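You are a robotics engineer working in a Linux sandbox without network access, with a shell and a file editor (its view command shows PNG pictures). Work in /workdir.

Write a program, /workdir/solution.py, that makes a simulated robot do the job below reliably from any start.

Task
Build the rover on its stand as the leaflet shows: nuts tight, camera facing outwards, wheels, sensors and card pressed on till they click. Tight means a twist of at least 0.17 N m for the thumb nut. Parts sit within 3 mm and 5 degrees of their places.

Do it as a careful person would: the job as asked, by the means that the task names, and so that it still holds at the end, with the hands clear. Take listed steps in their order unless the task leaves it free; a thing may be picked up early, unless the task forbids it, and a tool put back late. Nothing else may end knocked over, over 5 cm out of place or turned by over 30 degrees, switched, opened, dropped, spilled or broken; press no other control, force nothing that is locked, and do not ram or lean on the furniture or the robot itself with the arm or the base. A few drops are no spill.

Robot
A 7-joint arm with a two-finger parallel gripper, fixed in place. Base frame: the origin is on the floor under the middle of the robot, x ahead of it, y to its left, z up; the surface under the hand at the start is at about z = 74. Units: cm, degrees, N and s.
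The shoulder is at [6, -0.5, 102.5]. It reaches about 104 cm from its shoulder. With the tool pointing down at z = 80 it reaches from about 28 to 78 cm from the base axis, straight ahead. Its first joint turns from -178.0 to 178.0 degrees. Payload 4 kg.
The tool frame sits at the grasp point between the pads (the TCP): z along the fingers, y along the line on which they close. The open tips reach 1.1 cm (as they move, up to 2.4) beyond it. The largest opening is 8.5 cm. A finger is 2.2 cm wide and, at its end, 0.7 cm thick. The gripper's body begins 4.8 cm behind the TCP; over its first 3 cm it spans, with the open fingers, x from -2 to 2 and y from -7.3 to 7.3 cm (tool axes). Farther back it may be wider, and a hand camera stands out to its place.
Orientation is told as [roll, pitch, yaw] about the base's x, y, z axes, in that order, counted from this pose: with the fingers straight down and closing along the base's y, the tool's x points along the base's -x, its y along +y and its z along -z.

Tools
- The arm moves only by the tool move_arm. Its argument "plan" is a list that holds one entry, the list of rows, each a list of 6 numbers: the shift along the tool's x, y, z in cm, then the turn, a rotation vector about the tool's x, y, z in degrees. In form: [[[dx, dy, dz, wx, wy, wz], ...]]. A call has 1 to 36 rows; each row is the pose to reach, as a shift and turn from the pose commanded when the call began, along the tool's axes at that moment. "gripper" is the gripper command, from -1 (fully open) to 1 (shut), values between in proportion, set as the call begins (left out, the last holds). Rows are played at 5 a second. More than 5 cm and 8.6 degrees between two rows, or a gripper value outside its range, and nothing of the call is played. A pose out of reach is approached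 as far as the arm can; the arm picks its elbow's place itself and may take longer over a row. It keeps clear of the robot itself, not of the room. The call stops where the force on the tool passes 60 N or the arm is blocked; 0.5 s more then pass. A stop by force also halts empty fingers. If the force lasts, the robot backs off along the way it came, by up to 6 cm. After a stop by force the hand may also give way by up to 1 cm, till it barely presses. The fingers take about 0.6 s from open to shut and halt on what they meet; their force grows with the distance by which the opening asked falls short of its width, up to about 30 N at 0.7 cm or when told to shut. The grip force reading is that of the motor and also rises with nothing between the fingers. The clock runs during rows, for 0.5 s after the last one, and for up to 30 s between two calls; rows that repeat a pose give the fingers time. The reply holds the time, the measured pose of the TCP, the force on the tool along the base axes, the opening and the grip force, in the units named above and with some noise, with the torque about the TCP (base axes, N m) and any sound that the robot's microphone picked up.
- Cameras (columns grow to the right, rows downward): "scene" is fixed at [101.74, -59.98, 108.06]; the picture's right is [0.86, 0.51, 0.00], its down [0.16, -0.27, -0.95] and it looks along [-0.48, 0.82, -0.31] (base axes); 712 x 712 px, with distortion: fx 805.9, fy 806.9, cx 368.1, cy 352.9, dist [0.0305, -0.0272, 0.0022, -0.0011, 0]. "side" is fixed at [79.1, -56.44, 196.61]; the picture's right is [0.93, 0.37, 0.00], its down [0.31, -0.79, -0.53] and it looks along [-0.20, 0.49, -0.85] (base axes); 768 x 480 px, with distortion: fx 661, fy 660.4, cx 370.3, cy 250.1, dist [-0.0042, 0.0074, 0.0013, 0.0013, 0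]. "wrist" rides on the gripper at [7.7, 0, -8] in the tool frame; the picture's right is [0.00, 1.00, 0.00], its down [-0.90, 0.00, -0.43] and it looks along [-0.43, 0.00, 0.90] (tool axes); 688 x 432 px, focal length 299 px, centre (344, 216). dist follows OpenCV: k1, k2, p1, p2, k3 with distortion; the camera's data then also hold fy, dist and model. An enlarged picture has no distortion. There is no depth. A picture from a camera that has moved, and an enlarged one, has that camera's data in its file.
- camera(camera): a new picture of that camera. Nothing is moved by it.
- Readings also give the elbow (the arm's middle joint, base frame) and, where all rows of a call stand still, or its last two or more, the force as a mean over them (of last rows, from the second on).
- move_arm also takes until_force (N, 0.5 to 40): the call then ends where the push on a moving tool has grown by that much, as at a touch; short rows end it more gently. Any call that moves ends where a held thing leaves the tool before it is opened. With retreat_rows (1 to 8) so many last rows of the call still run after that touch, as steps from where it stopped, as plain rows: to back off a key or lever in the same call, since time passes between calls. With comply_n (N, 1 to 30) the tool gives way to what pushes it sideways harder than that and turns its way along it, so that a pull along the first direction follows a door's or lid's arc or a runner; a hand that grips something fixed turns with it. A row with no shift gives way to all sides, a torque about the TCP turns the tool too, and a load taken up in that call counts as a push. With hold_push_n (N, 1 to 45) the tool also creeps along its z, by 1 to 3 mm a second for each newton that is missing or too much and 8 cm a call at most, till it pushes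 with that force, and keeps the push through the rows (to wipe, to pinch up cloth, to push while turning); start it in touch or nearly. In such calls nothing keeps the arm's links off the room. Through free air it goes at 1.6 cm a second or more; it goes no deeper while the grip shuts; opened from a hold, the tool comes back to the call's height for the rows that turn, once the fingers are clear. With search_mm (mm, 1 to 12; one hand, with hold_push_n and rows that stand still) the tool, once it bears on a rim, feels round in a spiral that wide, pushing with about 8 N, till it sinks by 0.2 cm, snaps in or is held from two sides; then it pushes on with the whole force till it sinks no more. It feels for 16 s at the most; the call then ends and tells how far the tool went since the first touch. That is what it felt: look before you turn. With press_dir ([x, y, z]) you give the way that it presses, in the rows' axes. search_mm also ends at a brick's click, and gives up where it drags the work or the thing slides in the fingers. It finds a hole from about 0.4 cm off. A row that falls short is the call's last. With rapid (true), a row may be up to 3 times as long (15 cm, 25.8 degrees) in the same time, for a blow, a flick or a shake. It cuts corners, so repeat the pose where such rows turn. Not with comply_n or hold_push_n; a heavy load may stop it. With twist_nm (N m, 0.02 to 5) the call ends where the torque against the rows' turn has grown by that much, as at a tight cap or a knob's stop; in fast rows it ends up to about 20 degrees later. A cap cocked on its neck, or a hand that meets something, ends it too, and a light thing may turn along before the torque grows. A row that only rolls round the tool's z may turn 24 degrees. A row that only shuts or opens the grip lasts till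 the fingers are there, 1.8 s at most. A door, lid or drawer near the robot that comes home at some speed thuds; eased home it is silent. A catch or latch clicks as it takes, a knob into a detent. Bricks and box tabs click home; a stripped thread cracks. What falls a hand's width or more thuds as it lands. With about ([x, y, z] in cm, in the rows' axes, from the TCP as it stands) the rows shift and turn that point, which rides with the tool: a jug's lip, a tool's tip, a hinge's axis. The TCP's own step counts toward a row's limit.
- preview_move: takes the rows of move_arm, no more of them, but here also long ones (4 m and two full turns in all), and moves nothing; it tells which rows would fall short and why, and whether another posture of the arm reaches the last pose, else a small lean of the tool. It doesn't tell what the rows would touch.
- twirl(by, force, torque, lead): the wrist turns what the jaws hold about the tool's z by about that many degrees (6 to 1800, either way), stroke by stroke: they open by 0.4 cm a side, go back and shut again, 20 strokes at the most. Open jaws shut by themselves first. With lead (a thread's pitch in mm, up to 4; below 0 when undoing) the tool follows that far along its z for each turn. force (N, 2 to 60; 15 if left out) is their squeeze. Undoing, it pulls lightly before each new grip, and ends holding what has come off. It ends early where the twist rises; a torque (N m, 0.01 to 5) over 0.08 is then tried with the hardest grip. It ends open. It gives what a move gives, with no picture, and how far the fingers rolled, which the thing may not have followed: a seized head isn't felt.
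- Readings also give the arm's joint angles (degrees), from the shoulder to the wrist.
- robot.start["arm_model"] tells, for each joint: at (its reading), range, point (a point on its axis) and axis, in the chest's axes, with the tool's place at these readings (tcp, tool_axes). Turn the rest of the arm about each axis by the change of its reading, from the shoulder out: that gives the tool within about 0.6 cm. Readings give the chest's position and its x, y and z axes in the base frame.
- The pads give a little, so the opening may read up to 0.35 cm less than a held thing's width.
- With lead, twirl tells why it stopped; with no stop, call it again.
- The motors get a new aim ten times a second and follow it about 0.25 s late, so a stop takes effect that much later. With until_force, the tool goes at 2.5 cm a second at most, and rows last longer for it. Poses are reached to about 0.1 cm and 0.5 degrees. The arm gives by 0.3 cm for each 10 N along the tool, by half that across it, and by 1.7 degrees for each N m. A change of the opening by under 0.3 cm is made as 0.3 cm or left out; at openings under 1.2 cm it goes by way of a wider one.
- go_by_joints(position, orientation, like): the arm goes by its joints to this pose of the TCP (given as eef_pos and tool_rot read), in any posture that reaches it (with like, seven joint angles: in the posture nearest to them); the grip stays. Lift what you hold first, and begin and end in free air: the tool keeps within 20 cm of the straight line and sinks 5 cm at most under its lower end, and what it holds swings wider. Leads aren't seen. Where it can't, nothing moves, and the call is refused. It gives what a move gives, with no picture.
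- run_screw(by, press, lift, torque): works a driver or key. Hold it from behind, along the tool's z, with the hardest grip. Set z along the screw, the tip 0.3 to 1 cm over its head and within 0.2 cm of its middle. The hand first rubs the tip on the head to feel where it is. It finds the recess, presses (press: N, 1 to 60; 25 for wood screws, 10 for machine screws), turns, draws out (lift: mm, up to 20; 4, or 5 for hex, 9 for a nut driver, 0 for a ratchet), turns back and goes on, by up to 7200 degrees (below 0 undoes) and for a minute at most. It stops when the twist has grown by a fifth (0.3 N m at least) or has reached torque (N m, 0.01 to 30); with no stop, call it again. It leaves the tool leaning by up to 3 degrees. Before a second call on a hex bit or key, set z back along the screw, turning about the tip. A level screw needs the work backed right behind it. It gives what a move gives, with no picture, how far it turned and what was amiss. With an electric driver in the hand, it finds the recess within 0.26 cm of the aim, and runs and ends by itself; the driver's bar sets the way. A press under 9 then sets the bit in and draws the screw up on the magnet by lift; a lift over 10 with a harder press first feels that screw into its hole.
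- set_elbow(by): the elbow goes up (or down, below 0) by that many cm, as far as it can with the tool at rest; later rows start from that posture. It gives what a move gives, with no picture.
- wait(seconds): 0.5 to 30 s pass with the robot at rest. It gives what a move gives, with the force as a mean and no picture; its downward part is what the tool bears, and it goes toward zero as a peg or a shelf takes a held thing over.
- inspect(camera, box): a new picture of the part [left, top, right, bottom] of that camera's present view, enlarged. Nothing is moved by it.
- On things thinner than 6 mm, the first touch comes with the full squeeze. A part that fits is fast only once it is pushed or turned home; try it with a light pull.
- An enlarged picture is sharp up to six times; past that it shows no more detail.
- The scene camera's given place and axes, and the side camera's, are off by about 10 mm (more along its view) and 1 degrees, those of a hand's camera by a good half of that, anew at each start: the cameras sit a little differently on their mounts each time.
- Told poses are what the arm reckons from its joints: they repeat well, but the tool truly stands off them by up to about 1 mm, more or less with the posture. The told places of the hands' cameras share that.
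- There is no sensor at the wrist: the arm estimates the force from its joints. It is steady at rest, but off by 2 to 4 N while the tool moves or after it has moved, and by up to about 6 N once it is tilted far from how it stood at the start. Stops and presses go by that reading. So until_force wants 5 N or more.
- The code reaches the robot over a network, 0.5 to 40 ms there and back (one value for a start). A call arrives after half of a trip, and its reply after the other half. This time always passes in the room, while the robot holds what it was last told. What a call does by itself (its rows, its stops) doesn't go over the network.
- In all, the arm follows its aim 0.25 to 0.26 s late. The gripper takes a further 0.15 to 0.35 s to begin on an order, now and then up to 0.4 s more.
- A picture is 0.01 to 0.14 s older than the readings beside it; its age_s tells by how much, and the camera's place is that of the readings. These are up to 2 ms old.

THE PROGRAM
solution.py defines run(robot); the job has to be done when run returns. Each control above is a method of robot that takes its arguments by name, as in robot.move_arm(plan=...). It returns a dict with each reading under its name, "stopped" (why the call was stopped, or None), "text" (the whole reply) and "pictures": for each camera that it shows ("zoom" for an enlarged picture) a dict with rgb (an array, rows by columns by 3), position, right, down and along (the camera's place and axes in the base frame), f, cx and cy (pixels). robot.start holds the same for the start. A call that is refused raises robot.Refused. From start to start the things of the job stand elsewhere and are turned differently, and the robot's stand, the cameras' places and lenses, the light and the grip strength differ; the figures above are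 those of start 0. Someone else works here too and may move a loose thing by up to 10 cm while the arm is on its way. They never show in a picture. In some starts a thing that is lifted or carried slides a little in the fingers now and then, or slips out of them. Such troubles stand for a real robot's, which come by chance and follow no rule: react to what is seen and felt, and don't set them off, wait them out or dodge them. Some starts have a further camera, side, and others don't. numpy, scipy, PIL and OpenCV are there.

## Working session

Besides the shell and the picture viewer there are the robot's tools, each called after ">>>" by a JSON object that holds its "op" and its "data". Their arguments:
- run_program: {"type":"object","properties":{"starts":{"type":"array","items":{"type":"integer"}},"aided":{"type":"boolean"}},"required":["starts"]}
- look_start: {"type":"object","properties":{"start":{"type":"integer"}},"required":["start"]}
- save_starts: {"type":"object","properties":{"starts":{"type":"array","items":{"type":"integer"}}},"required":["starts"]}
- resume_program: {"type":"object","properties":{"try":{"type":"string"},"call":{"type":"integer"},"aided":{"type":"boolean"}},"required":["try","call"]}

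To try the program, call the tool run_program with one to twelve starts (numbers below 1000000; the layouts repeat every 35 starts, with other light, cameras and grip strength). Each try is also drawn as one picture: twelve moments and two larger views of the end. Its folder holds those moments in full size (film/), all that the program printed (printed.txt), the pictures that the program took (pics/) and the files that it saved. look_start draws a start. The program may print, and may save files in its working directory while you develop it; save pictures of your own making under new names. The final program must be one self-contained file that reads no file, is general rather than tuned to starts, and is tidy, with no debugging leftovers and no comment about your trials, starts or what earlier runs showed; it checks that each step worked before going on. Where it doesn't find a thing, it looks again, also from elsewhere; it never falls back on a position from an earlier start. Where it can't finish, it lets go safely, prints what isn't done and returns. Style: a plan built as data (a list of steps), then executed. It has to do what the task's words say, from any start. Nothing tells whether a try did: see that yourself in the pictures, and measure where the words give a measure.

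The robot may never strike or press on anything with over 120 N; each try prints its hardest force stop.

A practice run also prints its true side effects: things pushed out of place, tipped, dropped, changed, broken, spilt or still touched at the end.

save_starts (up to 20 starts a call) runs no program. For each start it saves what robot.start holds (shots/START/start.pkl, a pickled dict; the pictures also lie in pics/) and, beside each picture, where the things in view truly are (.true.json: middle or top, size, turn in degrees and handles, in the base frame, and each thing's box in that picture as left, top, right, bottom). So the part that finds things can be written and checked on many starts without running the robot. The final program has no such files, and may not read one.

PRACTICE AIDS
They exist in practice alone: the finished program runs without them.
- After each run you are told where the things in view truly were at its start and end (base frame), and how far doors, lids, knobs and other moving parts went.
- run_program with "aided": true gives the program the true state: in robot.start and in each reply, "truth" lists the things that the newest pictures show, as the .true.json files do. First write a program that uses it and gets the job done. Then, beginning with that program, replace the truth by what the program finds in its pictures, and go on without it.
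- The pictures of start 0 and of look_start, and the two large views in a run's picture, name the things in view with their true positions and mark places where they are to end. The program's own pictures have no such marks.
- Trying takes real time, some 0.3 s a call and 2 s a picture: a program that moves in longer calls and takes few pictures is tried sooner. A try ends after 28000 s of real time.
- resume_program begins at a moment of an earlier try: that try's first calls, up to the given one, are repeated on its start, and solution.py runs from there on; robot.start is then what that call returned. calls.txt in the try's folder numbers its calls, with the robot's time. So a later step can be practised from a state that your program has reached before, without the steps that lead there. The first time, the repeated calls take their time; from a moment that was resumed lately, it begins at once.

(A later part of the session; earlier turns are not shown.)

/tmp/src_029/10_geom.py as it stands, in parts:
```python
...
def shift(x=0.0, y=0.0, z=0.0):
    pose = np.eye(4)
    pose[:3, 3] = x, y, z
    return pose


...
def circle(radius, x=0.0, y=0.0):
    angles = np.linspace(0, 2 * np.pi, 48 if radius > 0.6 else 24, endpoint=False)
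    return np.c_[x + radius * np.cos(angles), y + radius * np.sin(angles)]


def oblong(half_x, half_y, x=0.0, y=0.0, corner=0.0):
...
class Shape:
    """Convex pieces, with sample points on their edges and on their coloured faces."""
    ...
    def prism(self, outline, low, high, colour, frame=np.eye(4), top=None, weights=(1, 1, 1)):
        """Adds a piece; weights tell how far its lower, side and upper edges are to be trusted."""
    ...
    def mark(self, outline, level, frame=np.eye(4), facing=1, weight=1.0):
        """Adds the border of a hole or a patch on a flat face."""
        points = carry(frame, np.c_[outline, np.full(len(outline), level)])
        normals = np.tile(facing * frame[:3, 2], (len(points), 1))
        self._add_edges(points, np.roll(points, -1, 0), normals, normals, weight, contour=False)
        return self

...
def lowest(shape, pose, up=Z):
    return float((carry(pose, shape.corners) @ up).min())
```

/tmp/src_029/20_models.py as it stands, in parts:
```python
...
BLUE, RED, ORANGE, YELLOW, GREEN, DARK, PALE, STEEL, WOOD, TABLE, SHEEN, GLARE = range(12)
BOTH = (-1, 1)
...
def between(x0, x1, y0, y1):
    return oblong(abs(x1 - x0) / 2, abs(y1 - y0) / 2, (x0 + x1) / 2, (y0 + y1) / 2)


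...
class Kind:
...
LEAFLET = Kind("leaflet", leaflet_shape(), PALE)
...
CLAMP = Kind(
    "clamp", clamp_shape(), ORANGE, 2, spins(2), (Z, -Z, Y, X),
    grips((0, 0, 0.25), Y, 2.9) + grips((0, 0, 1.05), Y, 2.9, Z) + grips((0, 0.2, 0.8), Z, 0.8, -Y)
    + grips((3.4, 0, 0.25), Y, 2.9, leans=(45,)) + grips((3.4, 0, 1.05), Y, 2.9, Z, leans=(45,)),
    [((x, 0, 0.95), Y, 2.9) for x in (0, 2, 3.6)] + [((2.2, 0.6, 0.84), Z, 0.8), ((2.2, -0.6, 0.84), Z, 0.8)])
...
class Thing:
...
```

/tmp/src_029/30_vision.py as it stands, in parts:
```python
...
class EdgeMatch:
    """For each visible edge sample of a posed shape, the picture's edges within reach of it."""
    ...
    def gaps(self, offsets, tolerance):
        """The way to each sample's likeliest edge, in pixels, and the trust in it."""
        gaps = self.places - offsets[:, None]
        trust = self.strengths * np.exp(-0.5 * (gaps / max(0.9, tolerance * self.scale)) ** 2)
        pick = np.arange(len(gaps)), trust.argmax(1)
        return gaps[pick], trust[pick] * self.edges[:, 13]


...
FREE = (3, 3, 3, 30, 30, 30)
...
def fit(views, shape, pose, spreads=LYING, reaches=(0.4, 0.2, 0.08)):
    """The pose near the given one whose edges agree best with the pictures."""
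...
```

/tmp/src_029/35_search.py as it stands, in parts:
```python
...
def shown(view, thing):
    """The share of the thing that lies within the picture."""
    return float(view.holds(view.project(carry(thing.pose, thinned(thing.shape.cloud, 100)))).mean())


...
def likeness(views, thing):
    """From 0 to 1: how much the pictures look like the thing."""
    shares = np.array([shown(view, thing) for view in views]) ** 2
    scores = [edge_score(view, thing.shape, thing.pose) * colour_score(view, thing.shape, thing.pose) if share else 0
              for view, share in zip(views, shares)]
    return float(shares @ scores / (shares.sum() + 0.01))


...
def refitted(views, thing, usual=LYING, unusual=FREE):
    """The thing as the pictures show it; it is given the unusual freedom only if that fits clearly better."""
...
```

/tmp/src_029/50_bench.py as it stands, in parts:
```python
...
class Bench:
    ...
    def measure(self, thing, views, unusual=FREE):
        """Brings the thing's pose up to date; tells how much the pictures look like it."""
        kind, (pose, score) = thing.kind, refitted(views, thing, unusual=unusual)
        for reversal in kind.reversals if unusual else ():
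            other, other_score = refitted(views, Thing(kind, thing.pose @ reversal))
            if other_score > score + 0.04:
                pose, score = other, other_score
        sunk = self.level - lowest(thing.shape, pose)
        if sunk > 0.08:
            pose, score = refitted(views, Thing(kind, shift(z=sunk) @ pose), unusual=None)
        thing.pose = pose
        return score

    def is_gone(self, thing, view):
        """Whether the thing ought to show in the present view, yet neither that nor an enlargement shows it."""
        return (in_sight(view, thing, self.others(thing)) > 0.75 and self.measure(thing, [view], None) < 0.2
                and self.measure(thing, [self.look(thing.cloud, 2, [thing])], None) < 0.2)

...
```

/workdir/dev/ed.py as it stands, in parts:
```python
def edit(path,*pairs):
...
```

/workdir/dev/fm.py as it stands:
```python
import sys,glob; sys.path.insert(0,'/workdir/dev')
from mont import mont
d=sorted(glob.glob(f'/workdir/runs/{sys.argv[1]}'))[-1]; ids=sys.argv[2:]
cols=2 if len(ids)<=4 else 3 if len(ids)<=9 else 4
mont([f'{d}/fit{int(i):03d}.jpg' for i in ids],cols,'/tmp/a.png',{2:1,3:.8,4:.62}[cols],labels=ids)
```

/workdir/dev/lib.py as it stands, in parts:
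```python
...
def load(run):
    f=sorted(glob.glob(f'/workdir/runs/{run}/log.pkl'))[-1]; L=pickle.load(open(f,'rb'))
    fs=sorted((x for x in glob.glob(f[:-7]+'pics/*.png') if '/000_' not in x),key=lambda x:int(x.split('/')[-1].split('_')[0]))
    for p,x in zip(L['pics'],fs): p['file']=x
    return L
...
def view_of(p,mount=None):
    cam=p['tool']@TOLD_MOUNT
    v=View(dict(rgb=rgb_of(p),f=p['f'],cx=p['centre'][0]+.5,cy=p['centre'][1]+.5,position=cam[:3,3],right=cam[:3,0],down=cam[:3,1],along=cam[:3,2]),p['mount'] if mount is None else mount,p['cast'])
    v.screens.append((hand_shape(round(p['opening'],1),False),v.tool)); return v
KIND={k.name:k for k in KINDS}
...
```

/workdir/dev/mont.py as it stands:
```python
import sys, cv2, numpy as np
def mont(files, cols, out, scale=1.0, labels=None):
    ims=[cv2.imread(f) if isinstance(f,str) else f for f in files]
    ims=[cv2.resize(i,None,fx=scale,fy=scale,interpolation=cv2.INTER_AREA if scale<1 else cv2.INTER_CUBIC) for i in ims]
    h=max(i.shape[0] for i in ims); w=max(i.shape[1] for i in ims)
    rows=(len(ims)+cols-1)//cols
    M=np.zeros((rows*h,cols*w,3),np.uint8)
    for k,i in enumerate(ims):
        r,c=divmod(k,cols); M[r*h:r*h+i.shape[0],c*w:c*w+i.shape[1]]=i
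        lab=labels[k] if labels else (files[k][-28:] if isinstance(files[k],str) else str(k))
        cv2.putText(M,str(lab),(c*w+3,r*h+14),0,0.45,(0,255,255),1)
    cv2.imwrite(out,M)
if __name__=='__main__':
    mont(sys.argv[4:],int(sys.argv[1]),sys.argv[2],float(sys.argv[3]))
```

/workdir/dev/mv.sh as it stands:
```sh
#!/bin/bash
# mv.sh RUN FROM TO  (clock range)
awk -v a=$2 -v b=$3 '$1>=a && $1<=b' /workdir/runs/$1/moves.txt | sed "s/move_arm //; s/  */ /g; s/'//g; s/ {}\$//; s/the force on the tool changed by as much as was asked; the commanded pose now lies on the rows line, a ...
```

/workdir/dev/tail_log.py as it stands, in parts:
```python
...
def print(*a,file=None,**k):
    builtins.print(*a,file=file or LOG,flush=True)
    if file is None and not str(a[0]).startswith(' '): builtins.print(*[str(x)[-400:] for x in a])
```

View /tmp/a.png

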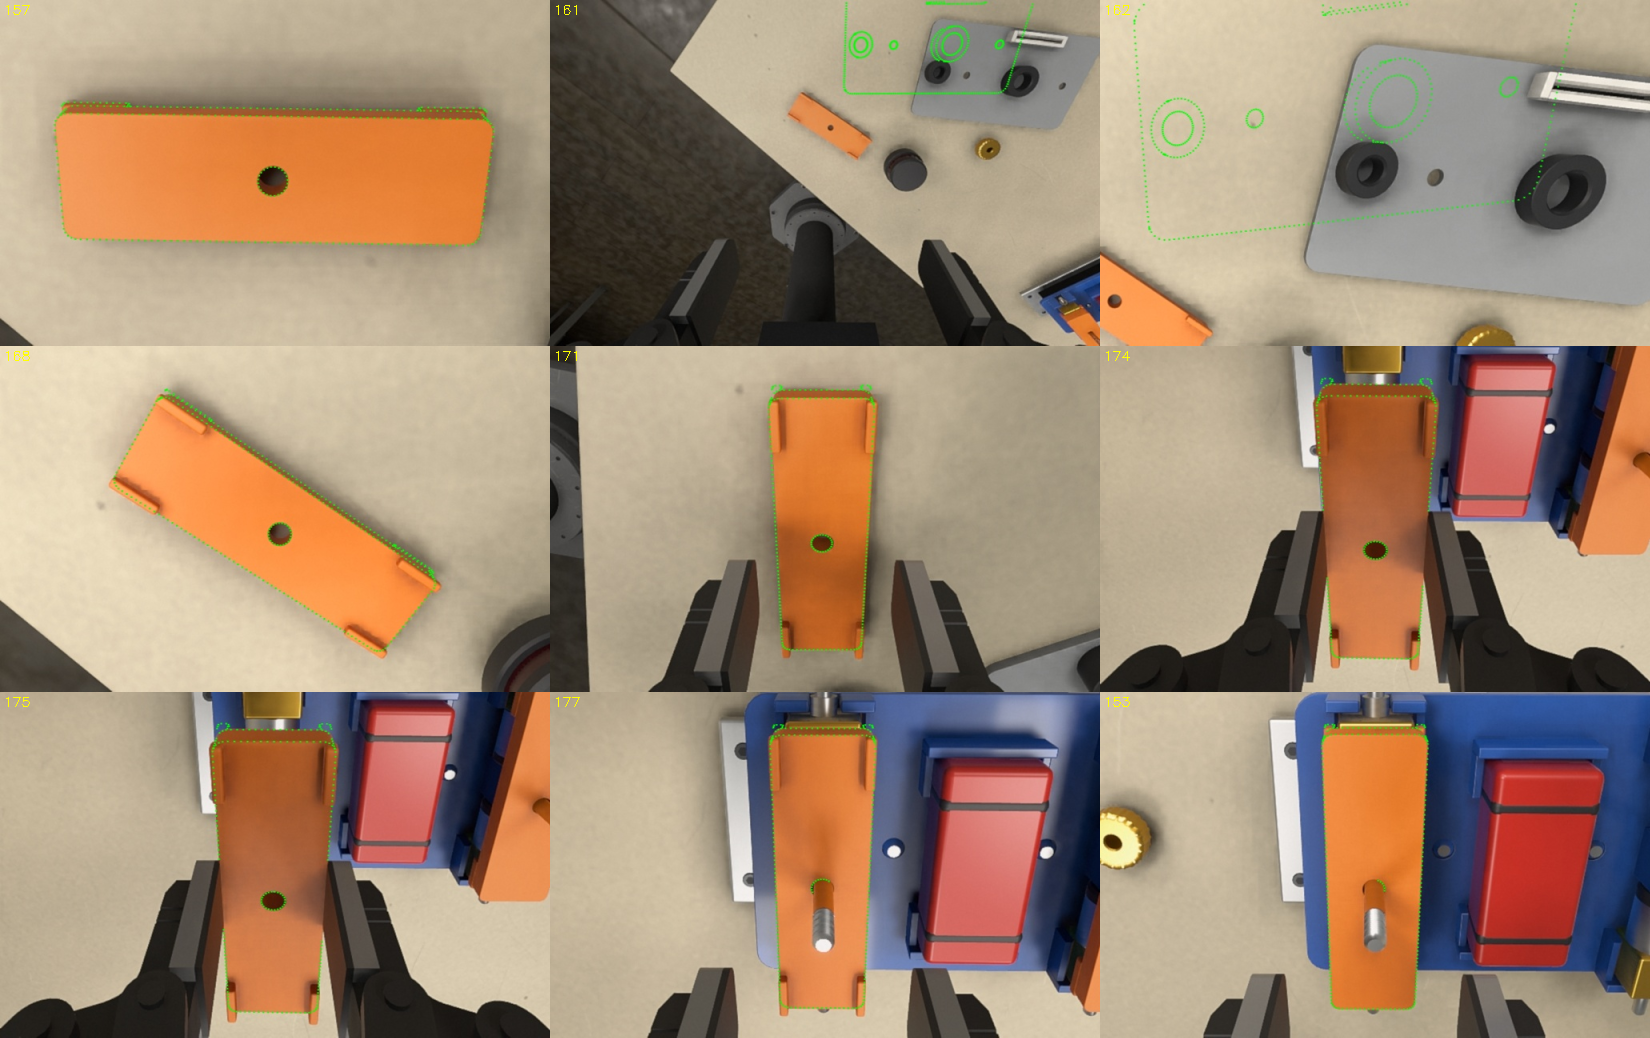

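```bash
cd /workdir/dev; cat > l7.py <<'E'
from lib import *
KIND['leaflet']=LEAFLET
def support(views,t,bg):
    s=0
    for v in views:
        m=EdgeMatch(v,t.shape,t.pose,.08); tr=m.gaps(np.zeros(len(m.edges)),.04)[1]
        s+=tr.sum()-bg*m.edges[:,13].sum()
    return s
for run in sys.argv[2:]:
    L=load(run); seen=set()
    for i,f in enumerate(L['fits']):
        if f['kind'][:3] in sys.argv[1] and f['who'] in('examine','grasp','verify') and tuple(f['pics']) not in seen:
            seen.add(tuple(f['pics'])); k=KIND[f['kind']]
            vs=[view_of(L['pics'][j]) for j in f['pics']]
            for v in vs: v.screens+=[(KIND[n].shape,p) for n,p in f['things'] if shown(v,Thing(KIND[n],p))]
            out=[]
            for rev in [np.eye(4)]+k.reversals:
                ts=[Thing(k,fit(vs,k.shape,shift(z=dz)@f['after']@rev,FREE,(0.6,.3,.15,.07))) for dz in (-.44,0,.44)]
                t=max(ts,key=lambda t:likeness(vs,t))
                out.append(f'{likeness(vs,t):.2f} {support(vs,t,.3):.0f} z{lowest(k.shape,t.pose)-L["level"]:.2f}')
            print(run[-3:],i,f['who'][:3],k.name[:3],' | '.join(out))
E
OMP_NUM_THREADS=1 python l7.py cla,thu 029_start147 029_start139 029_start146 | paste - -
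```

```text
147 30 exa thu 0.76 100 z-0.02 | 0.65 67 z-0.07	147 32 gra thu 0.69 170 z0.07 | 0.59 146 z0.49
147 39 exa cla 0.88 132 z-0.05 | 0.66 98 z0.33	147 41 gra cla 0.84 255 z-0.07 | 0.64 187 z0.26
147 49 exa cla 0.88 142 z0.01 | 0.69 104 z0.38	147 51 gra cla 0.83 249 z-0.05 | 0.62 167 z0.33
147 147 exa cla 0.83 177 z-0.07 | 0.58 98 z0.38	147 149 gra cla 0.75 280 z-0.10 | 0.54 160 z0.34
147 153 ver cla 0.79 124 z5.23 | 0.64 102 z5.68	147 157 exa cla 0.83 177 z-0.06 | 0.57 97 z0.28
147 159 gra cla 0.76 281 z0.01 | 0.56 165 z0.46	147 168 exa cla 0.70 134 z-0.46 | 0.72 139 z-0.10
147 171 gra cla 0.62 200 z-0.44 | 0.66 218 z0.02	147 177 ver cla 0.67 98 z5.26 | 0.73 132 z5.72
147 211 exa thu 0.76 100 z-0.06 | 0.64 76 z-0.02	147 213 gra thu 0.78 207 z-0.01 | 0.59 137 z-0.08
147 217 ver thu 0.77 108 z8.58 | 0.61 81 z8.90	147 220 exa thu 0.74 95 z-0.01 | 0.66 70 z-0.10
147 222 gra thu 0.76 203 z-0.01 | 0.61 139 z-0.11	147 226 ver thu 0.69 106 z8.67 | 0.52 81 z9.18
139 20 exa thu 0.73 96 z-0.05 | 0.64 69 z-0.01	139 22 gra thu 0.67 165 z0.16 | 0.59 123 z0.09
139 120 exa cla 0.80 173 z-0.02 | 0.57 95 z0.38	139 122 gra cla 0.80 305 z-0.03 | 0.57 174 z0.40
139 132 exa cla 0.65 125 z-0.43 | 0.69 133 z-0.01	139 135 gra cla 0.66 227 z-0.36 | 0.69 240 z0.08
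139 153 exa cla 0.65 108 z5.18 | 0.59 79 z4.94	139 155 exa cla 0.57 365 z5.61 | 0.53 269 z5.11
139 164 exa cla 0.71 141 z5.55 | 0.64 108 z5.17	139 166 exa cla 0.59 410 z5.58 | 0.54 293 z5.09
139 168 gra cla 0.59 476 z5.54 | 0.55 364 z5.09	139 174 exa cla 0.81 173 z-0.02 | 0.58 97 z0.39
139 176 gra cla 0.79 302 z-0.01 | 0.57 175 z0.43	139 183 ver cla 0.76 115 z5.20 | 0.62 103 z5.65
139 186 exa cla 0.62 84 z-0.05 | 0.17 -6 z-2.32	139 188 gra cla 0.62 122 z-0.11 | 0.15 -31 z-0.01
139 212 exa cla 0.63 107 z0.09 | 0.59 101 z0.05	139 214 gra cla 0.68 140 z-0.19 | 0.31 72 z0.41
139 219 ver cla 0.80 128 z5.15 | 0.59 75 z5.58	139 250 exa thu 0.68 79 z-0.71 | 0.64 68 z-0.10
139 252 gra thu 0.36 27 z-0.44 | 0.32 4 z-0.05	139 263 exa thu 0.69 90 z-0.07 | 0.60 75 z0.24
139 265 gra thu 0.68 168 z0.16 | 0.57 137 z0.41	139 269 exa thu 0.70 80 z-0.32 | 0.64 79 z0.19
139 271 gra thu 0.68 170 z0.09 | 0.59 131 z0.01	139 275 ver thu 0.74 104 z8.62 | 0.56 77 z9.11
139 277 exa thu 0.66 76 z-0.28 | 0.59 74 z0.34	139 279 gra thu 0.71 183 z-0.16 | 0.58 129 z-0.24
139 283 ver thu 0.76 99 z8.55 | 0.57 71 z8.96	146 87 exa cla 0.88 143 z0.00 | 0.68 105 z0.27
146 89 gra cla 0.76 242 z-0.07 | 0.56 141 z0.35	146 93 ver cla 0.81 119 z5.23 | 0.66 108 z5.67
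146 97 exa cla 0.76 151 z-0.06 | 0.60 80 z-0.23	146 99 gra cla 0.76 246 z-0.05 | 0.57 148 z0.37
146 103 ver cla 0.79 126 z5.23 | 0.65 108 z5.68	146 131 exa thu 0.73 95 z0.06 | 0.60 73 z0.03
146 133 gra thu 0.74 195 z-0.10 | 0.61 138 z-0.21	146 136 exa thu 0.62 76 z0.12 | 0.69 71 z-0.55
146 138 gra thu 0.72 186 z-0.05 | 0.61 138 z-0.14	146 142 ver thu 0.75 107 z8.55 | 0.59 73 z9.02
146 150 exa thu 0.74 96 z-0.01 | 0.64 78 z0.09	146 152 gra thu 0.74 188 z0.04 | 0.59 141 z0.46
146 157 exa thu 0.71 93 z-0.01 | 0.60 75 z0.58	146 159 gra thu 0.70 181 z0.00 | 0.60 136 z-0.11
146 163 ver thu 0.75 105 z8.59 | 0.61 78 z8.91	
```

```bash
cd /workdir && grep -n -B8 -A6 "usual posture" runs/029_start146/log.txt | cut -c1-140; grep -n "go_by_joints" runs/029_start146/calls.txt | cut -c1-260 | tail -8; grep -n -B12 -A14 "does not sit" runs/029_start139/log.txt | cut -c1-140
```

```text
239-  [250] line_up chassis p159 0.20 [-0.    0.    0.   -0.   -0.    0.01]
240-     push 6 [ 0.77 -0.63  0.05] 
241-     push 6 [ 0.11 -0.18 -0.03] 
242-    press True short 0.11 clicks 1 t 1394.6 lean 45
243-  [251] verify wheel p160 0.64 [ 0.09 -0.04 -0.    0.    0.   -0.34]
244- == 19 wheel on its shaft 1399.6
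245-  [254] examine wheel p162 0.71 [-0.01 -0.   -0.    0.    0.    0.  ]
246-  [256] grasp wheel p163 0.52 [-0.09 -0.03 -0.    0.    0.   -0.  ]
247:wheel on its shaft: the arm can't be brought into its usual posture
248-   recover 1425.9
249-  [258] check_grasp wheel p164 0.69 [ 0.06  0.01  0.    0.06 -0.    0.06]
250-     push 5 [-0.04 -0.07  0.12] 
251-   put_down  t 1439.6 cpu 0.8 p 164
252-   seek [] t 1439.6 cpu 0.0 p 164
253-   straighten  t 1459.3 cpu 0.0 p 164
2:2 8.8 s go_by_joints
5:5 11.7 s go_by_joints
816:816 1459.3 s go_by_joints
80-     push 6 [0.02 0.04 1.41] 
81-     push 6 [ 0.01 -0.07  1.38] 
82-     push 6 [-0.06  0.09  1.4 ] 
83-     push 6 [-0.06 -0.04  0.4 ] 
84-     push 6 [0.05 0.02 0.41] 
85-     push 6 [ 0.13 -0.09  0.54] 
86-     push 6 [ 0.19 -0.17  0.44] 
87-     push 6 [ 0.17 -0.31  0.3 ] 
88-    lay True short 0.2 clicks 0 t 411.1 lean 0
89-  [104] verify motor p69 0.59 [-0.1  -0.07  0.14  3.71  5.97 -0.53]
90-  [105] verify motor p70 0.58 [-0.11 -0.11  0.18  3.9   5.33 -0.89]
91-  [106] verify motor p71 0.56 [-0.09 -0.11  0.19  3.53  4.19 -0.51]
92:motor in its pocket: the motor does not sit in its place
93-   recover 426.4
94-   seek [] t 426.4 cpu 0.0 p 71
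95-  [111] examine motor p73 0.61 [-0.03 -0.02  0.   -0.    0.   -0.13]
96-   study  t 441.7 cpu 0.2 p 76
97-  [113] examine motor p76 0.55 [ 0.02  0.01  0.   -0.    0.    0.04]
98-  [115] grasp motor p77 0.62 [ 0.02  0.03  0.    0.    0.   -0.16]
99-     push 6 [-0.04 -0.02  0.1 ] 
100-    lay True short -0.0 clicks 0 t 458.8 lean 15
101-  [117] verify motor p78 0.55 [ 0.01  0.06  0.    0.    0.   -0.39]
102- == 6 clamp over its post 462.6
103-  [120] examine clamp p80 0.80 [-0.01  0.    0.    0.   -0.    0.18]
104-  [122] grasp clamp p81 0.79 [-0.   -0.01 -0.    0.   -0.    0.02]
105-clamp over its post: the arm did not arrive: stopped in row 6: the held thing left the tool; the commanded pose is now the measured one
106-   recover 481.1
```

```bash
cd /workdir && sed -n '62,80p;106,140p' runs/029_start139/log.txt | cut -c1-110; sed -n '/== 11 /,/== 12 /p' runs/029_start139/log.txt | cut -c1-110; bash dev/mv.sh 029_start146 1414 1430 j | cut -c1-200
```

```text
  [87] grasp motor p59 0.60 [ 0.    0.02  0.   -0.    0.    0.15]
  [89] check_grasp motor p60 0.67 [ 0.05 -0.05  0.04 -0.64  4.12  0.19]
  [90] check_grasp motor p61 0.67 [-0.    0.    0.   -0.01  0.01 -0.  ]
  [91] line_up chassis p62 0.42 [ 0.07 -0.03  0.05  0.    0.    0.06]
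     push 6 [-0.05 -0.01  0.17] 
    lay True short 0.07 clicks 0 t 338.1 lean 4
  [92] verify motor p63 0.52 [-0.06 -0.   -0.    0.    0.   -0.26]
 == 5 motor in its pocket 342.1
  [98] examine motor p65 0.53 [0.04 0.01 0.   0.   0.   0.2 ]
  [100] grasp motor p66 0.52 [ 0.01  0.03 -0.   -0.    0.    0.18]
  [102] check_grasp motor p67 0.57 [ 0.03 -0.03  0.    0.    0.01  0.05]
  [103] line_up chassis p68 0.44 [ 0.06  0.06  0.04 -0.   -0.    0.09]
     push 6 [ 0.04 -0.01  1.47] 
     push 6 [-0.03  0.01  1.45] 
     push 6 [-0.02 -0.02  1.39] 
     push 6 [-0.    0.07  1.41] 
     push 6 [-0.03  0.01  1.42] 
     push 6 [ 0.05 -0.03  1.38] 
     push 6 [0.02 0.04 1.41] 
   recover 481.1
   seek [] t 489.2 cpu 1.0 p 82
  [132] examine clamp p84 0.66 [-0.11 -0.01 -0.39  0.08 -0.78  0.53]
  [135] grasp clamp p85 0.66 [-0.04 -0.06 -0.36  0.52 -0.1  -0.1 ]
  [138] check_grasp clamp p86 0.55 [-0.11 -0.05  0.51  0.08 -0.76  0.09]
  [139] check_grasp clamp p87 0.54 [ 0.01  0.01 -0.    0.    0.    0.23]
  [140] line_up chassis p88 0.49 [-0.02 -0.02  0.03 -0.   -0.   -0.49]
     push 6 [-0.    0.01  2.46] 
     push 6 [-0.01 -0.09  2.39] 
     push 6 [0.38 0.39 1.71] 
clamp over its post: the clamp slipped out
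   recover 532.1
   study  t 552.2 cpu 0.3 p 92
   add_tumbled [] t 552.2 cpu 5.9 p 92
   seek [] t 552.2 cpu 6.4 p 92
  [153] examine clamp p94 0.58 [-0.05 -0.05  0.    0.   -0.   -0.23]
  [154] examine clamp p94 0.72 [-0.05 -0.    0.56  1.67 -3.15  0.11]
   study  t 573.0 cpu 0.1 p 97
  [155] examine clamp p97 0.56 [ 0.01 -0.   -0.    0.    0.   -0.11]
  [164] examine clamp p99 0.71 [-0.02  0.01 -0.    0.   -0.   -0.03]
   study  t 588.7 cpu 0.1 p 102
  [166] examine clamp p102 0.54 [ 0.  -0.  -0.   0.   0.  -0.1]
  [168] grasp clamp p103 0.59 [ 0.01 -0.03 -0.12  1.3   1.03 -0.21]
  [170] check_grasp clamp p104 0.41 [-0.02 -0.06 -0.01 -1.59  0.23  1.26]
     push 5 [ 0.08  0.13 -0.  ] 
   put_down  t 620.3 cpu 0.4 p 104
  [174] examine clamp p106 0.79 [-0.01 -0.01  0.    0.   -0.    0.12]
  [176] grasp clamp p107 0.79 [-0.   -0.02  0.   -0.   -0.    0.01]
  [178] check_grasp clamp p108 0.71 [-0.01 -0.05  0.   -0.   -0.01  0.04]
  [179] line_up chassis p109 0.51 [-0.04  0.04  0.03 -0.    0.   -0.28]
     push 6 [0.08 0.02 0.52] 
     push 6 [-0.04 -0.02  0.5 ] 
     push 6 [0.02 0.06 0.77] 
     push 6 [-0.06 -0.02  0.54] 
     push 6 [ 0.06 -0.02  0.88] 
 == 11 thumb nut tight on its post 915.5
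  [250] examine thumb nut p144 0.72 [ 0.05 -0.02  0.   -0.    0.    0.  ]
  [252] grasp thumb nut p145 0.36 [-0. -0. -0. -0. -0.  0.]
thumb nut tight on its post: the thumb nut is not where it was
   recover 927.1
   seek [] t 927.1 cpu 0.0 p 145
  [257] review thumb nut p146 0.00 [-0.38  0.44 -0.    0.    0.   -0.  ]
  [258] review thumb nut p147 0.00 [ 0.03 -0.14 -0.    0.    0.   -0.  ]
   seek [] t 931.5 cpu 0.0 p 147
  [263] examine thumb nut p149 0.71 [ 0.04  0.01 -0.    0.    0.   -0.  ]
   makeshift thumb nut True t 934.7 cpu 0.8 p 149
  [265] grasp thumb nut p150 0.62 [ 0.01 -0.05  0.    0.   -0.   -0.  ]
  [267] check_grasp thumb nut p151 0.70 [ 0.   -0.05  0.    0.01  0.    0.  ]
     push 5 [ 0.12 -0.08  0.1 ] 
   put_down  t 957.3 cpu 0.9 p 151
  [269] examine thumb nut p153 0.69 [ 0.    0.02 -0.   -0.   -0.   -0.  ]
  [271] grasp thumb nut p154 0.64 [-0.04 -0.    0.   -0.   -0.   -0.  ]
  [273] check_grasp thumb nut p155 0.68 [-0.   -0.04  0.   -0.   -0.01  0.  ]
  [274] line_up deck p156 0.66 [-0.04  0.07  0.03 -0.    0.   -0.01]
     push 6 [-0.05 -0.02  0.68] 
    screw True short -0.08 clicks 0 t 1211.5 lean 0
  [275] verify thumb nut p157 0.74 [ 0.   -0.02  0.    0.   -0.    0.  ]
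 == 12 thumb nut tight on its post 1214.3
1414.7 grip {plan: 3, gripper: -0.06} err [ 0.03 0.08 -0.05 -0.04 0.12 0.11] F [0.8, -3.3, -0.5] w 5.59 33.3 j [-25, 59, -23, 95, -43, -26, 51]
1415.9 pick {plan: 3} err [ 0.01 0.09 -0.04 -0.04 0.12 0.11] F [0.1, -4.1, -2.0] w 5.59 33.9 j [-24, 57, -22, 96, -45, -24, 52]
1421.1 go {plan: 20} err [-0.04 0.02 0.06 0.19 0.01 -0.08] F [-0.7, -2.4, 0.2] w 5.59 33.7 j [21, 43, -23, 89, -120, -56, 169]
1423.2 go {plan: 18} err [ 16.49 -9.98 -5.78 32.71 -16. -36.77] F [0.3, -0.7, -1.1] w 5.59 33.8 j [12, 68, -80, 85, -88, -106, 175] {out of reach, approached as far as the arm can: row 6 (row 6: joint
1425.9 go {plan: 11} err [ 0.01 0.06 0.04 -0.28 -0.02 -0.22] F [-1.1, -1.5, -0.7] w 5.59 34.1 j [-14, 62, -124, 95, -105, -109, 175]
```

```bash
cd /workdir && sed -n '141,185p' runs/029_start139/log.txt | cut -c1-100; python dev/fm.py 029_start139 102 103 104 132 139 140 154 178 183
```

```text
     push 6 [-0.    0.03  0.54] 
     push 6 [ 0.03 -0.05  0.51] 
     push 6 [-0.09 -0.09  0.88] 
     push 6 [-0.14  0.06  0.89] 
     push 6 [-0.1   0.16  0.5 ] 
     push 6 [0.04 0.17 0.86] 
     push 6 [0.15 0.09 0.92] 
     push 6 [ 0.21 -0.04  0.51] 
     push 6 [ 0.11 -0.07  0.87] 
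     push 6 [ 0.01 -0.12  0.5 ] 
    lay False short 0.4 clicks 0 t 700.0 lean 0
  [180] check_grasp clamp p110 0.70 [ 0.06 -0.01  0.31  0.02  0.41 -0.14]
  [181] check_grasp clamp p111 0.73 [-0.09  0.    0.12 -0.01 -0.74 -0.03]
  [182] line_up chassis p112 0.52 [-0.02  0.02  0.02 -0.    0.    0.23]
     push 6 [0.   0.04 0.11] 
    lay True short 0.01 clicks 0 t 724.8 lean 0
  [183] verify clamp p113 0.76 [ 0.02  0.01  0.   -0.   -0.    0.  ]
 == 7 clamp over its post 728.7
  [186] examine clamp p115 0.60 [ 0.04 -0.02  0.    0.   -0.    1.  ]
  [188] grasp clamp p116 0.57 [-0.02 -0.05 -0.   -0.   -0.   -0.13]
  [190] check_grasp clamp p117 0.16 [ 0.06  0.02 -0.    0.01 -0.01 -0.26]
  [191] check_grasp clamp p117 0.23 [ 0.08 -0.03 -0.08  0.94 -0.08 -0.3 ]
     push 5 [0.08 0.   0.88] 
   put_down  t 764.0 cpu 0.3 p 117
   straighten  t 771.1 cpu 0.0 p 117
  [209] review thumb nut p118 0.15 [-0.    0.01 -0.    0.    0.    0.  ]
  [212] examine clamp p120 0.66 [ 0.   -0.03 -0.   -0.   -0.    1.35]
  [214] grasp clamp p121 0.68 [-0.02 -0.04 -0.19  0.01 -0.33  0.46]
  [217] check_grasp clamp p122 0.65 [ 0.01 -0.06  0.   -0.   -0.01  0.32]
  [218] line_up chassis p123 0.36 [-0.03  0.09  0.03  0.    0.    0.11]
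     push 6 [-0.07  0.02  0.1 ] 
    lay True short -0.0 clicks 0 t 800.3 lean 45
  [219] verify clamp p124 0.78 [-0.07  0.05 -0.    0.    0.    0.03]
 == 8 spacer over its post 804.5
  [221] examine spacer p126 0.76 [ 0.01 -0.01  0.   -0.   -0.    0.  ]
  [222] grasp spacer p127 0.66 [-0.05 -0.    0.    0.   -0.    0.  ]
  [223] check_grasp spacer p128 0.68 [-0.04 -0.05 -0.   -0.01 -0.01  0.  ]
  [224] line_up chassis p129 0.40 [-0.05 -0.01  0.01 -0.   -0.    0.15]
     push 6 [-0.02 -0.03  2.85] 
     push 6 [-0.05  0.04  2.97] 
     push 6 [0.01 0.02 0.05] 
    lay True short -0.05 clicks 0 t 839.2 lean 0
  [225] verify spacer p130 0.78 [ 0.02 -0.    0.   -0.    0.   -0.  ]
 == 9 spacer over its post 843.2
  [229] examine spacer p132 0.78 [ 0. -0.  0. -0. -0.  0.]
```

View /tmp/a.png

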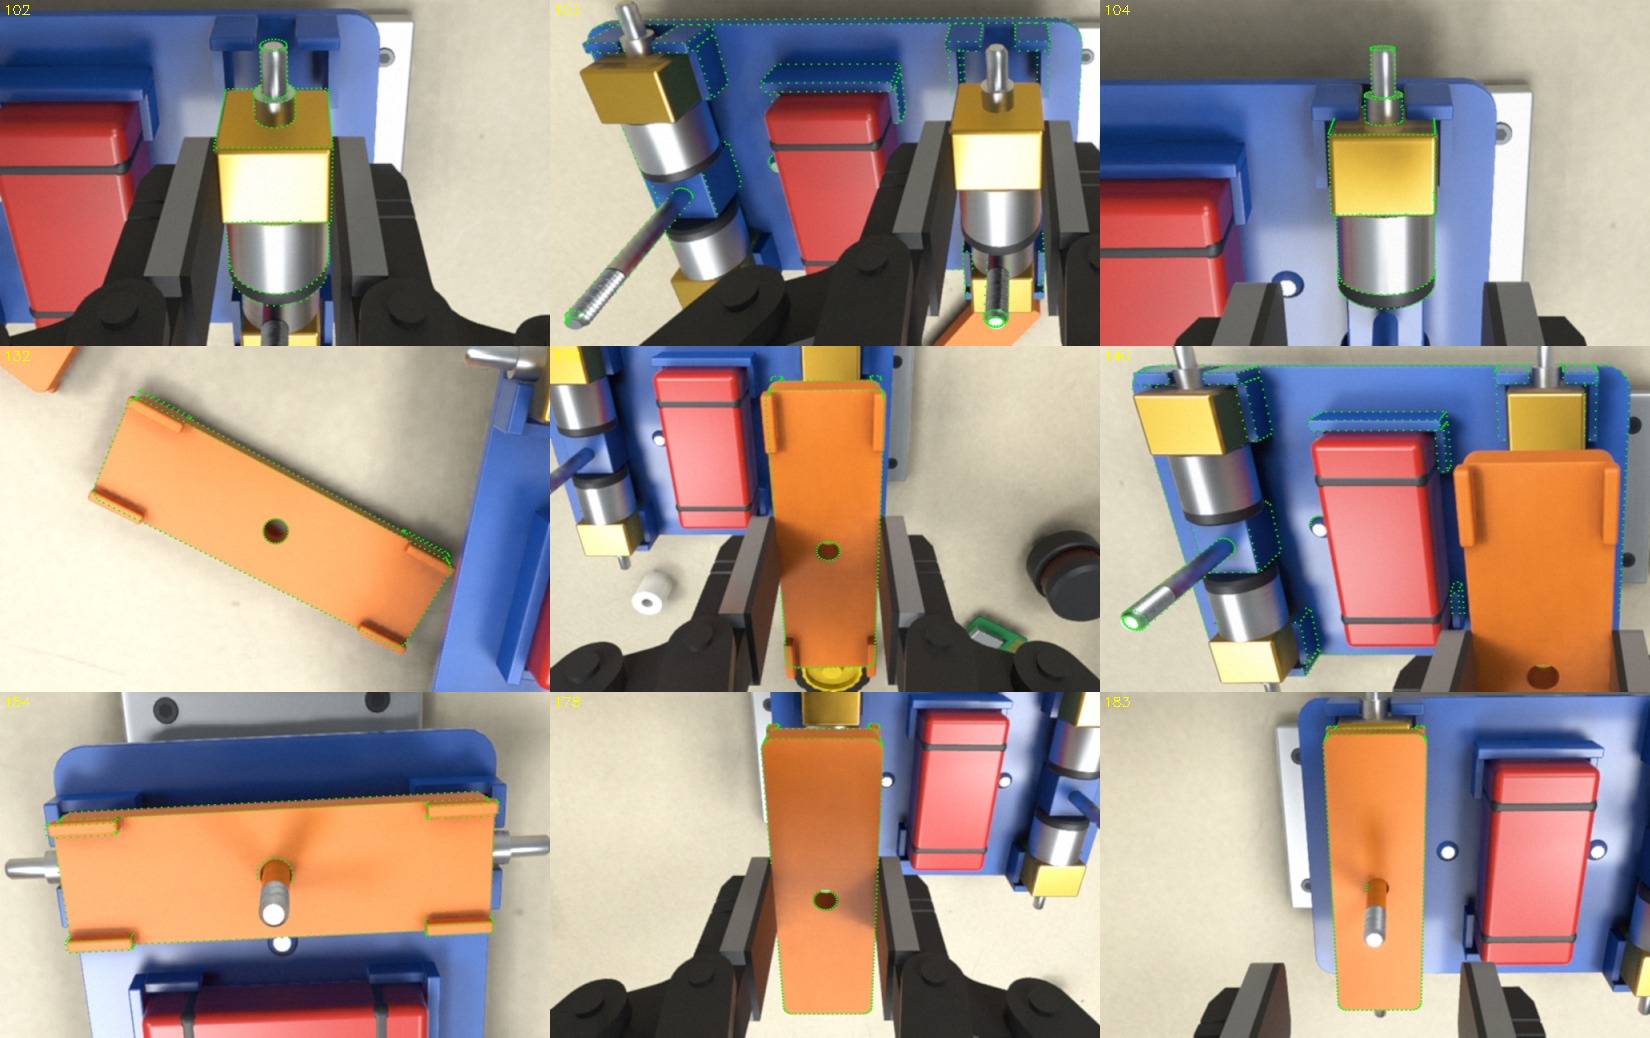

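```bash
cd /workdir && bash dev/mv.sh 029_start139 360 412 | cut -c1-190 | head -24; echo; bash dev/mv.sh 029_start139 640 668 | cut -c1-190 | head -18; for d in runs/028_* runs/029_*; do echo -n "${d: -3}:$(grep -c 'push 6' $d/log.txt) "; done
```

```text
361.1 go {plan: 13} err [-0.03 0.02 -0.03 0. 0. 0.05] F [-2.0, -0.8, -0.4] w 2.2 27.6
362.6 go {plan: 5} err [-0.06 0. -0.02 0. 0. 0.05] F [0.2, 1.1, -2.2] w 2.2 28.7
364.1 line_up {plan: 4, until_force: 10} err [ 0.04 0.01 0.13 0.07 0.06 -0.09] F [1.5, 0.6, 2.4] w 2.2 27.6
365.9 push {plan: 11, until_force: 6} err [ 0.04 -0.01 1.47 0.21 0.06 -0.09] F [-0.7, 0.3, -1.4] w 2.2 27.8 {stopped: "stopped in row 6: FORCE"}
367.4 enter {plan: 5} err [-0.07 -0. 0.03 -0.22 -0.22 0.21] F [-0.5, -1.0, -1.1] w 2.2 27.9
369.3 push {plan: 12, until_force: 6} err [-0.03 0.01 1.45 -0.22 -0.22 0.21] F [-0.6, -2.1, 0.1] w 2.2 27.9 {stopped: "stopped in row 7: FORCE"}
370.8 enter {plan: 5} err [-0.07 0.03 -0.06 0.28 -0. -0.39] F [-1.6, 2.2, 1.5] w 2.2 27.9
372.6 push {plan: 12, until_force: 6} err [-0.02 -0.02 1.39 0.56 0.14 -0.29] F [-1.1, 1.5, 1.8] w 2.2 28.1 {stopped: "stopped in row 6: FORCE"}
374.1 enter {plan: 5} err [-0.07 0.06 0. -0.64 0.2 0.02] F [-0.8, 0.2, 0.6] w 2.2 27.7
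375.7 push {plan: 11, until_force: 6} err [-0. 0.07 1.41 -0.64 0.2 0.02] F [-0.1, 0.0, 1.1] w 2.2 28.0 {stopped: "stopped in row 6: FORCE"}
377.3 enter {plan: 5} err [-0.06 0.02 -0.04 0.07 -0.22 0.11] F [0.9, -1.7, -0.1] w 2.2 28.0
378.9 push {plan: 12, until_force: 6} err [-0.03 0.01 1.42 0.07 -0.22 0.11] F [1.0, -1.6, 1.5] w 2.2 28.1 {stopped: "stopped in row 6: FORCE"}
380.5 enter {plan: 5} err [ 0.02 -0.06 -0.1 0.07 -0.22 0.01] F [0.4, -0.2, 1.1] w 2.2 27.6
382.1 push {plan: 12, until_force: 6} err [ 0.05 -0.03 1.38 0.07 -0.22 0.01] F [-1.1, -0.1, 2.1] w 2.2 27.6 {stopped: "stopped in row 6: FORCE"}
383.6 enter {plan: 5} err [-0.02 0.04 -0.01 -0.21 0.35 0.32] F [-0.3, 0.0, 1.2] w 2.2 27.7
385.2 push {plan: 11, until_force: 6} err [ 0.02 0.04 1.41 -0.07 0.35 -0.08] F [-0.5, -1.0, 2.3] w 2.2 27.2 {stopped: "stopped in row 5: FORCE"}
386.7 enter {plan: 5} err [-0.06 -0.07 -0.09 0.07 -0.08 0.21] F [-0.4, -1.0, -0.5] w 2.2 27.8
388.6 push {plan: 12, until_force: 6} err [ 0.01 -0.07 1.38 0.07 -0.08 0.21] F [-0.6, -1.4, -0.7] w 2.2 27.9 {stopped: "stopped in row 7: FORCE"}
390.1 enter {plan: 5} err [-0.08 0.1 -0.03 0.07 -0.08 -0.09] F [-1.4, -1.4, -1.4] w 2.2 27.4
391.7 push {plan: 11, until_force: 6} err [-0.06 0.09 1.4 0.07 -0.08 -0.09] F [-0.3, -1.8, 0.7] w 2.2 27.5 {stopped: "stopped in row 6: FORCE"}
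393.4 enter {plan: 5} err [-0.08 -0.03 -0.09 -0. -0.01 0.21] F [-0.2, 0.6, 1.9] w 2.2 27.5
396.4 push {plan: 11, until_force: 6} err [-0.06 -0.04 0.4 -0.07 -0.08 -0.09] F [-0.4, -1.3, 0.3] w 2.2 27.6 {stopped: "stopped in row 11: FORCE"}
397.9 enter {plan: 5} err [ 0.05 -0. 0.07 0.21 0.06 0.21] F [0.2, -2.4, -0.2] w 2.2 27.7
399.7 push {plan: 5, until_force: 6} err [ 0.05 0.02 0.41 0.35 -0.08 0.21] F [-0.8, -1.2, 0.1] w 2.2 27.6 {stopped: "stopped in row 5: FORCE"}

640.6 go {plan: 1} err [ 0.03 0.04 0.02 -0.07 0.21 0.15] F [-1.7, -1.6, 0.8] w 2.88 28.0
641.9 go {plan: 4} err [ 0.05 0.05 0.02 -0.07 0.21 0.15] F [-0.3, -1.4, 0.6] w 2.88 27.3
643.4 line_up {plan: 4, until_force: 10} err [ 0.04 0.09 -0. -0.06 0.23 0.38] F [0.5, -1.0, 1.2] w 2.88 27.6
644.3 trim {plan: 2} err [ 0.03 0.02 0.03 0.19 -0.06 0.11] F [-0.6, -0.7, 1.8] w 2.88 27.7
648.9 push {plan: 20, until_force: 6} err [ 0.03 -0.03 0. 0.22 -0.2 -0.12] F [-1.6, -0.1, 2.2] w 2.88 27.3
651.2 push {plan: 8, until_force: 6} err [ 0.08 0.02 0.52 0.22 -0.2 -0.12] F [-1.8, -1.4, 2.9] w 2.88 28.3 {stopped: "stopped in row 8: FORCE"}
652.7 enter {plan: 5} err [-0.06 -0.04 0.01 -0.13 0.3 0.18] F [-0.6, -1.3, 0.8] w 2.88 27.3
654.5 push {plan: 6, until_force: 6} err [-0.04 -0.02 0.5 -0.13 0.3 0.08] F [-1.1, -1.7, 2.4] w 2.88 27.7 {stopped: "stopped in row 6: FORCE"}
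656.1 enter {plan: 5} err [ 0.04 0.06 0.14 0.23 -0.05 -0.12] F [2.5, 1.1, 2.6] w 2.88 28.2
657.6 push {plan: 5, until_force: 6} err [ 0.02 0.06 0.77 0.44 -0.26 -0.22] F [1.3, 1.0, 0.8] w 2.88 28.2 {stopped: "stopped in row 5: FORCE"}
659.1 enter {plan: 5} err [-0.03 -0.02 0.08 -0.41 0.3 0.08] F [-0.8, 1.8, 1.6] w 2.88 27.7
661.3 push {plan: 7, until_force: 6} err [-0.06 -0.02 0.54 -0.69 -0.13 0.08] F [-1.9, 0.3, 1.2] w 2.88 27.7 {stopped: "stopped in row 7: FORCE"}
662.9 enter {plan: 5} err [ 0.1 -0.03 0.16 0.01 0.01 -0.12] F [-1.0, 0.1, 5.0] w 2.88 27.8
664.5 push {plan: 6, until_force: 6} err [ 0.06 -0.02 0.88 -0.13 -0.27 -0.12] F [-1.3, -1.0, 2.4] w 2.88 27.8 {stopped: "stopped in row 5: FORCE"}
666.0 enter {plan: 5} err [-0.03 0.05 0.03 0.36 0.51 0.18] F [-2.0, 0.3, 0.7] w 2.88 27.6
123:20 124:27 125:27 126:27 127:39 128:43 130:24 131:23 132:16 133:57 135:40 136:37 137:25 138:28 139:56 140:38 141:27 142:22 143:22 144:24 145:24 146:59 147:20 167:39 
```

```bash
cd /workdir/dev; cat > e1.py <<'E'
from ed import edit
edit('/workdir/src/50_bench.py',
(("        kind, (pose, score) = thing.kind, refitted(","    def is_gone("),'''        kind, start, best = thing.kind, thing.pose, -1
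        for reversal in [np.eye(4)] + (kind.reversals if unusual else []):
            pose, score = refitted(views, Thing(kind, start @ reversal), unusual=unusual)
            sunk = self.level - lowest(kind.shape, pose)
            if sunk > 0.08:
                pose, score = refitted(views, Thing(kind, shift(z=sunk) @ pose), unusual=None)
            if score > best + 0.04:
                thing.pose, best = pose, score
        return best

'''))
E
python e1.py; cat > l8.py <<'E'
from lib import *
KIND['leaflet']=LEAFLET
D=[]
cases={'029_start147':([168,171,177],[39,41,147,149,153]),'029_start139':([132,135,154,155,164,168],[120,122,174,183,219]),'029_start146':([],[87,89,93,97]),'028_start123':([],None),'028_start127':([],None)}
for run,(up,down) in cases.items():
    L=load(run)
    if down is None: down=[i for i,f in enumerate(L['fits']) if f['kind']=='clamp' and f['who'] in('examine','verify') and f['after'][2,2]>.9]
    for i in up+down:
        f=L['fits'][i]; vs=[view_of(L['pics'][j]) for j in f['pics']]
        for v in vs: v.screens+=[(KIND[n].shape,p) for n,p in f['things'] if shown(v,Thing(KIND[n],p))]
        P={}
        for rev in [np.eye(4)]+CLAMP.reversals:
            t=max([Thing(CLAMP,fit(vs,CLAMP.shape,shift(z=dz)@f['after']@rev,FREE,(0.6,.3,.15,.07))) for dz in (-.44,0,.44)],key=lambda t:likeness(vs,t)); P[t.pose[2,2]<0]=t.pose
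        D.append((i in up,vs,P))
def shape_of(w):
    shape = Shape(0.15).prism(oblong(4.8, 1.45, corner=0.3), 0.44, 1.235, ORANGE)
    shape.mark(circle(0.335), 1.25, weight=2).mark(circle(0.4), 0.43, facing=-1,weight=w[3])
    for end, side in itertools.product(BOTH, BOTH):
        shape.prism(between(end * 3.32, end * 4.8, side * 1.17, side * 1.43), 0, 0.44, ORANGE, weights=w[:3])
    return shape
for w in [(.5,1,0,1),(.5,1,0,2),(.25,1,0,2),(.25,2,0,2),(.5,2,0,2),(.5,4,0,2),(.25,4,0,2),(1,2,0,2),(1,4,0,2),(2,4,0,2)]:
    k=Kind('c',shape_of(w),ORANGE); m={True:[],False:[]}; s={True:[],False:[]}
    for u,vs,P in D:
        a=likeness(vs,Thing(k,P[u])); m[u].append(a-likeness(vs,Thing(k,P[not u]))); s[u].append(a)
    print(w,'up',np.round(np.percentile(m[True],(0,50)),3),'down',np.round(np.percentile(m[False],(0,50)),3),np.round([min(s[True]),min(s[False])],2))
E
OMP_NUM_THREADS=1 python l8.py
```

```text
(0.5, 1, 0, 1) up [0.018 0.04 ] down [0.145 0.199] [0.57 0.75]
(0.5, 1, 0, 2) up [-0.012  0.031] down [0.15  0.234] [0.57 0.75]
(0.25, 1, 0, 2) up [-0.023  0.031] down [0.116 0.202] [0.57 0.75]
(0.25, 2, 0, 2) up [-0.024  0.036] down [0.123 0.215] [0.56 0.74]
(0.5, 2, 0, 2) up [-0.012  0.037] down [0.152 0.244] [0.56 0.73]
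(0.5, 4, 0, 2) up [-0.009  0.04 ] down [0.151 0.259] [0.55 0.69]
(0.25, 4, 0, 2) up [-0.02   0.028] down [0.129 0.234] [0.55 0.69]
(1, 2, 0, 2) up [0.007 0.042] down [0.199 0.288] [0.56 0.73]
(1, 4, 0, 2) up [0.01  0.055] down [0.187 0.3  ] [0.55 0.69]
(2, 4, 0, 2) up [0.042 0.076] down [0.239 0.349] [0.54 0.69]
```

```bash
cd /workdir/dev; sed -i 's/circle(0.4), 0.43/circle(w[4]), 0.43/; s/^for w in .*/for w in [(.5,1,0,2,.335),(.5,1,0,2,.365),(1,2,0,2,.335),(1.5,2,0,2,.335),(2,2,0,2,.335),(2,4,0,2,.335),(1.5,2,0,2,.35),(1.5,2,0,2,.32)]:/' l8.py; OMP_NUM_THREADS=1 python l8.py
```

```text
(0.5, 1, 0, 2, 0.335) up [0.041 0.073] down [0.127 0.16 ] [0.57 0.75]
(0.5, 1, 0, 2, 0.365) up [0.048 0.065] down [0.13  0.186] [0.59 0.75]
(1, 2, 0, 2, 0.335) up [0.053 0.075] down [0.195 0.233] [0.56 0.73]
(1.5, 2, 0, 2, 0.335) up [0.056 0.085] down [0.233 0.271] [0.56 0.72]
(2, 2, 0, 2, 0.335) up [0.059 0.094] down [0.262 0.303] [0.55 0.72]
(2, 4, 0, 2, 0.335) up [0.055 0.11 ] down [0.241 0.309] [0.55 0.69]
(1.5, 2, 0, 2, 0.35) up [0.06  0.085] down [0.231 0.277] [0.56 0.72]
(1.5, 2, 0, 2, 0.32) up [0.055 0.078] down [0.233 0.271] [0.56 0.72]
```

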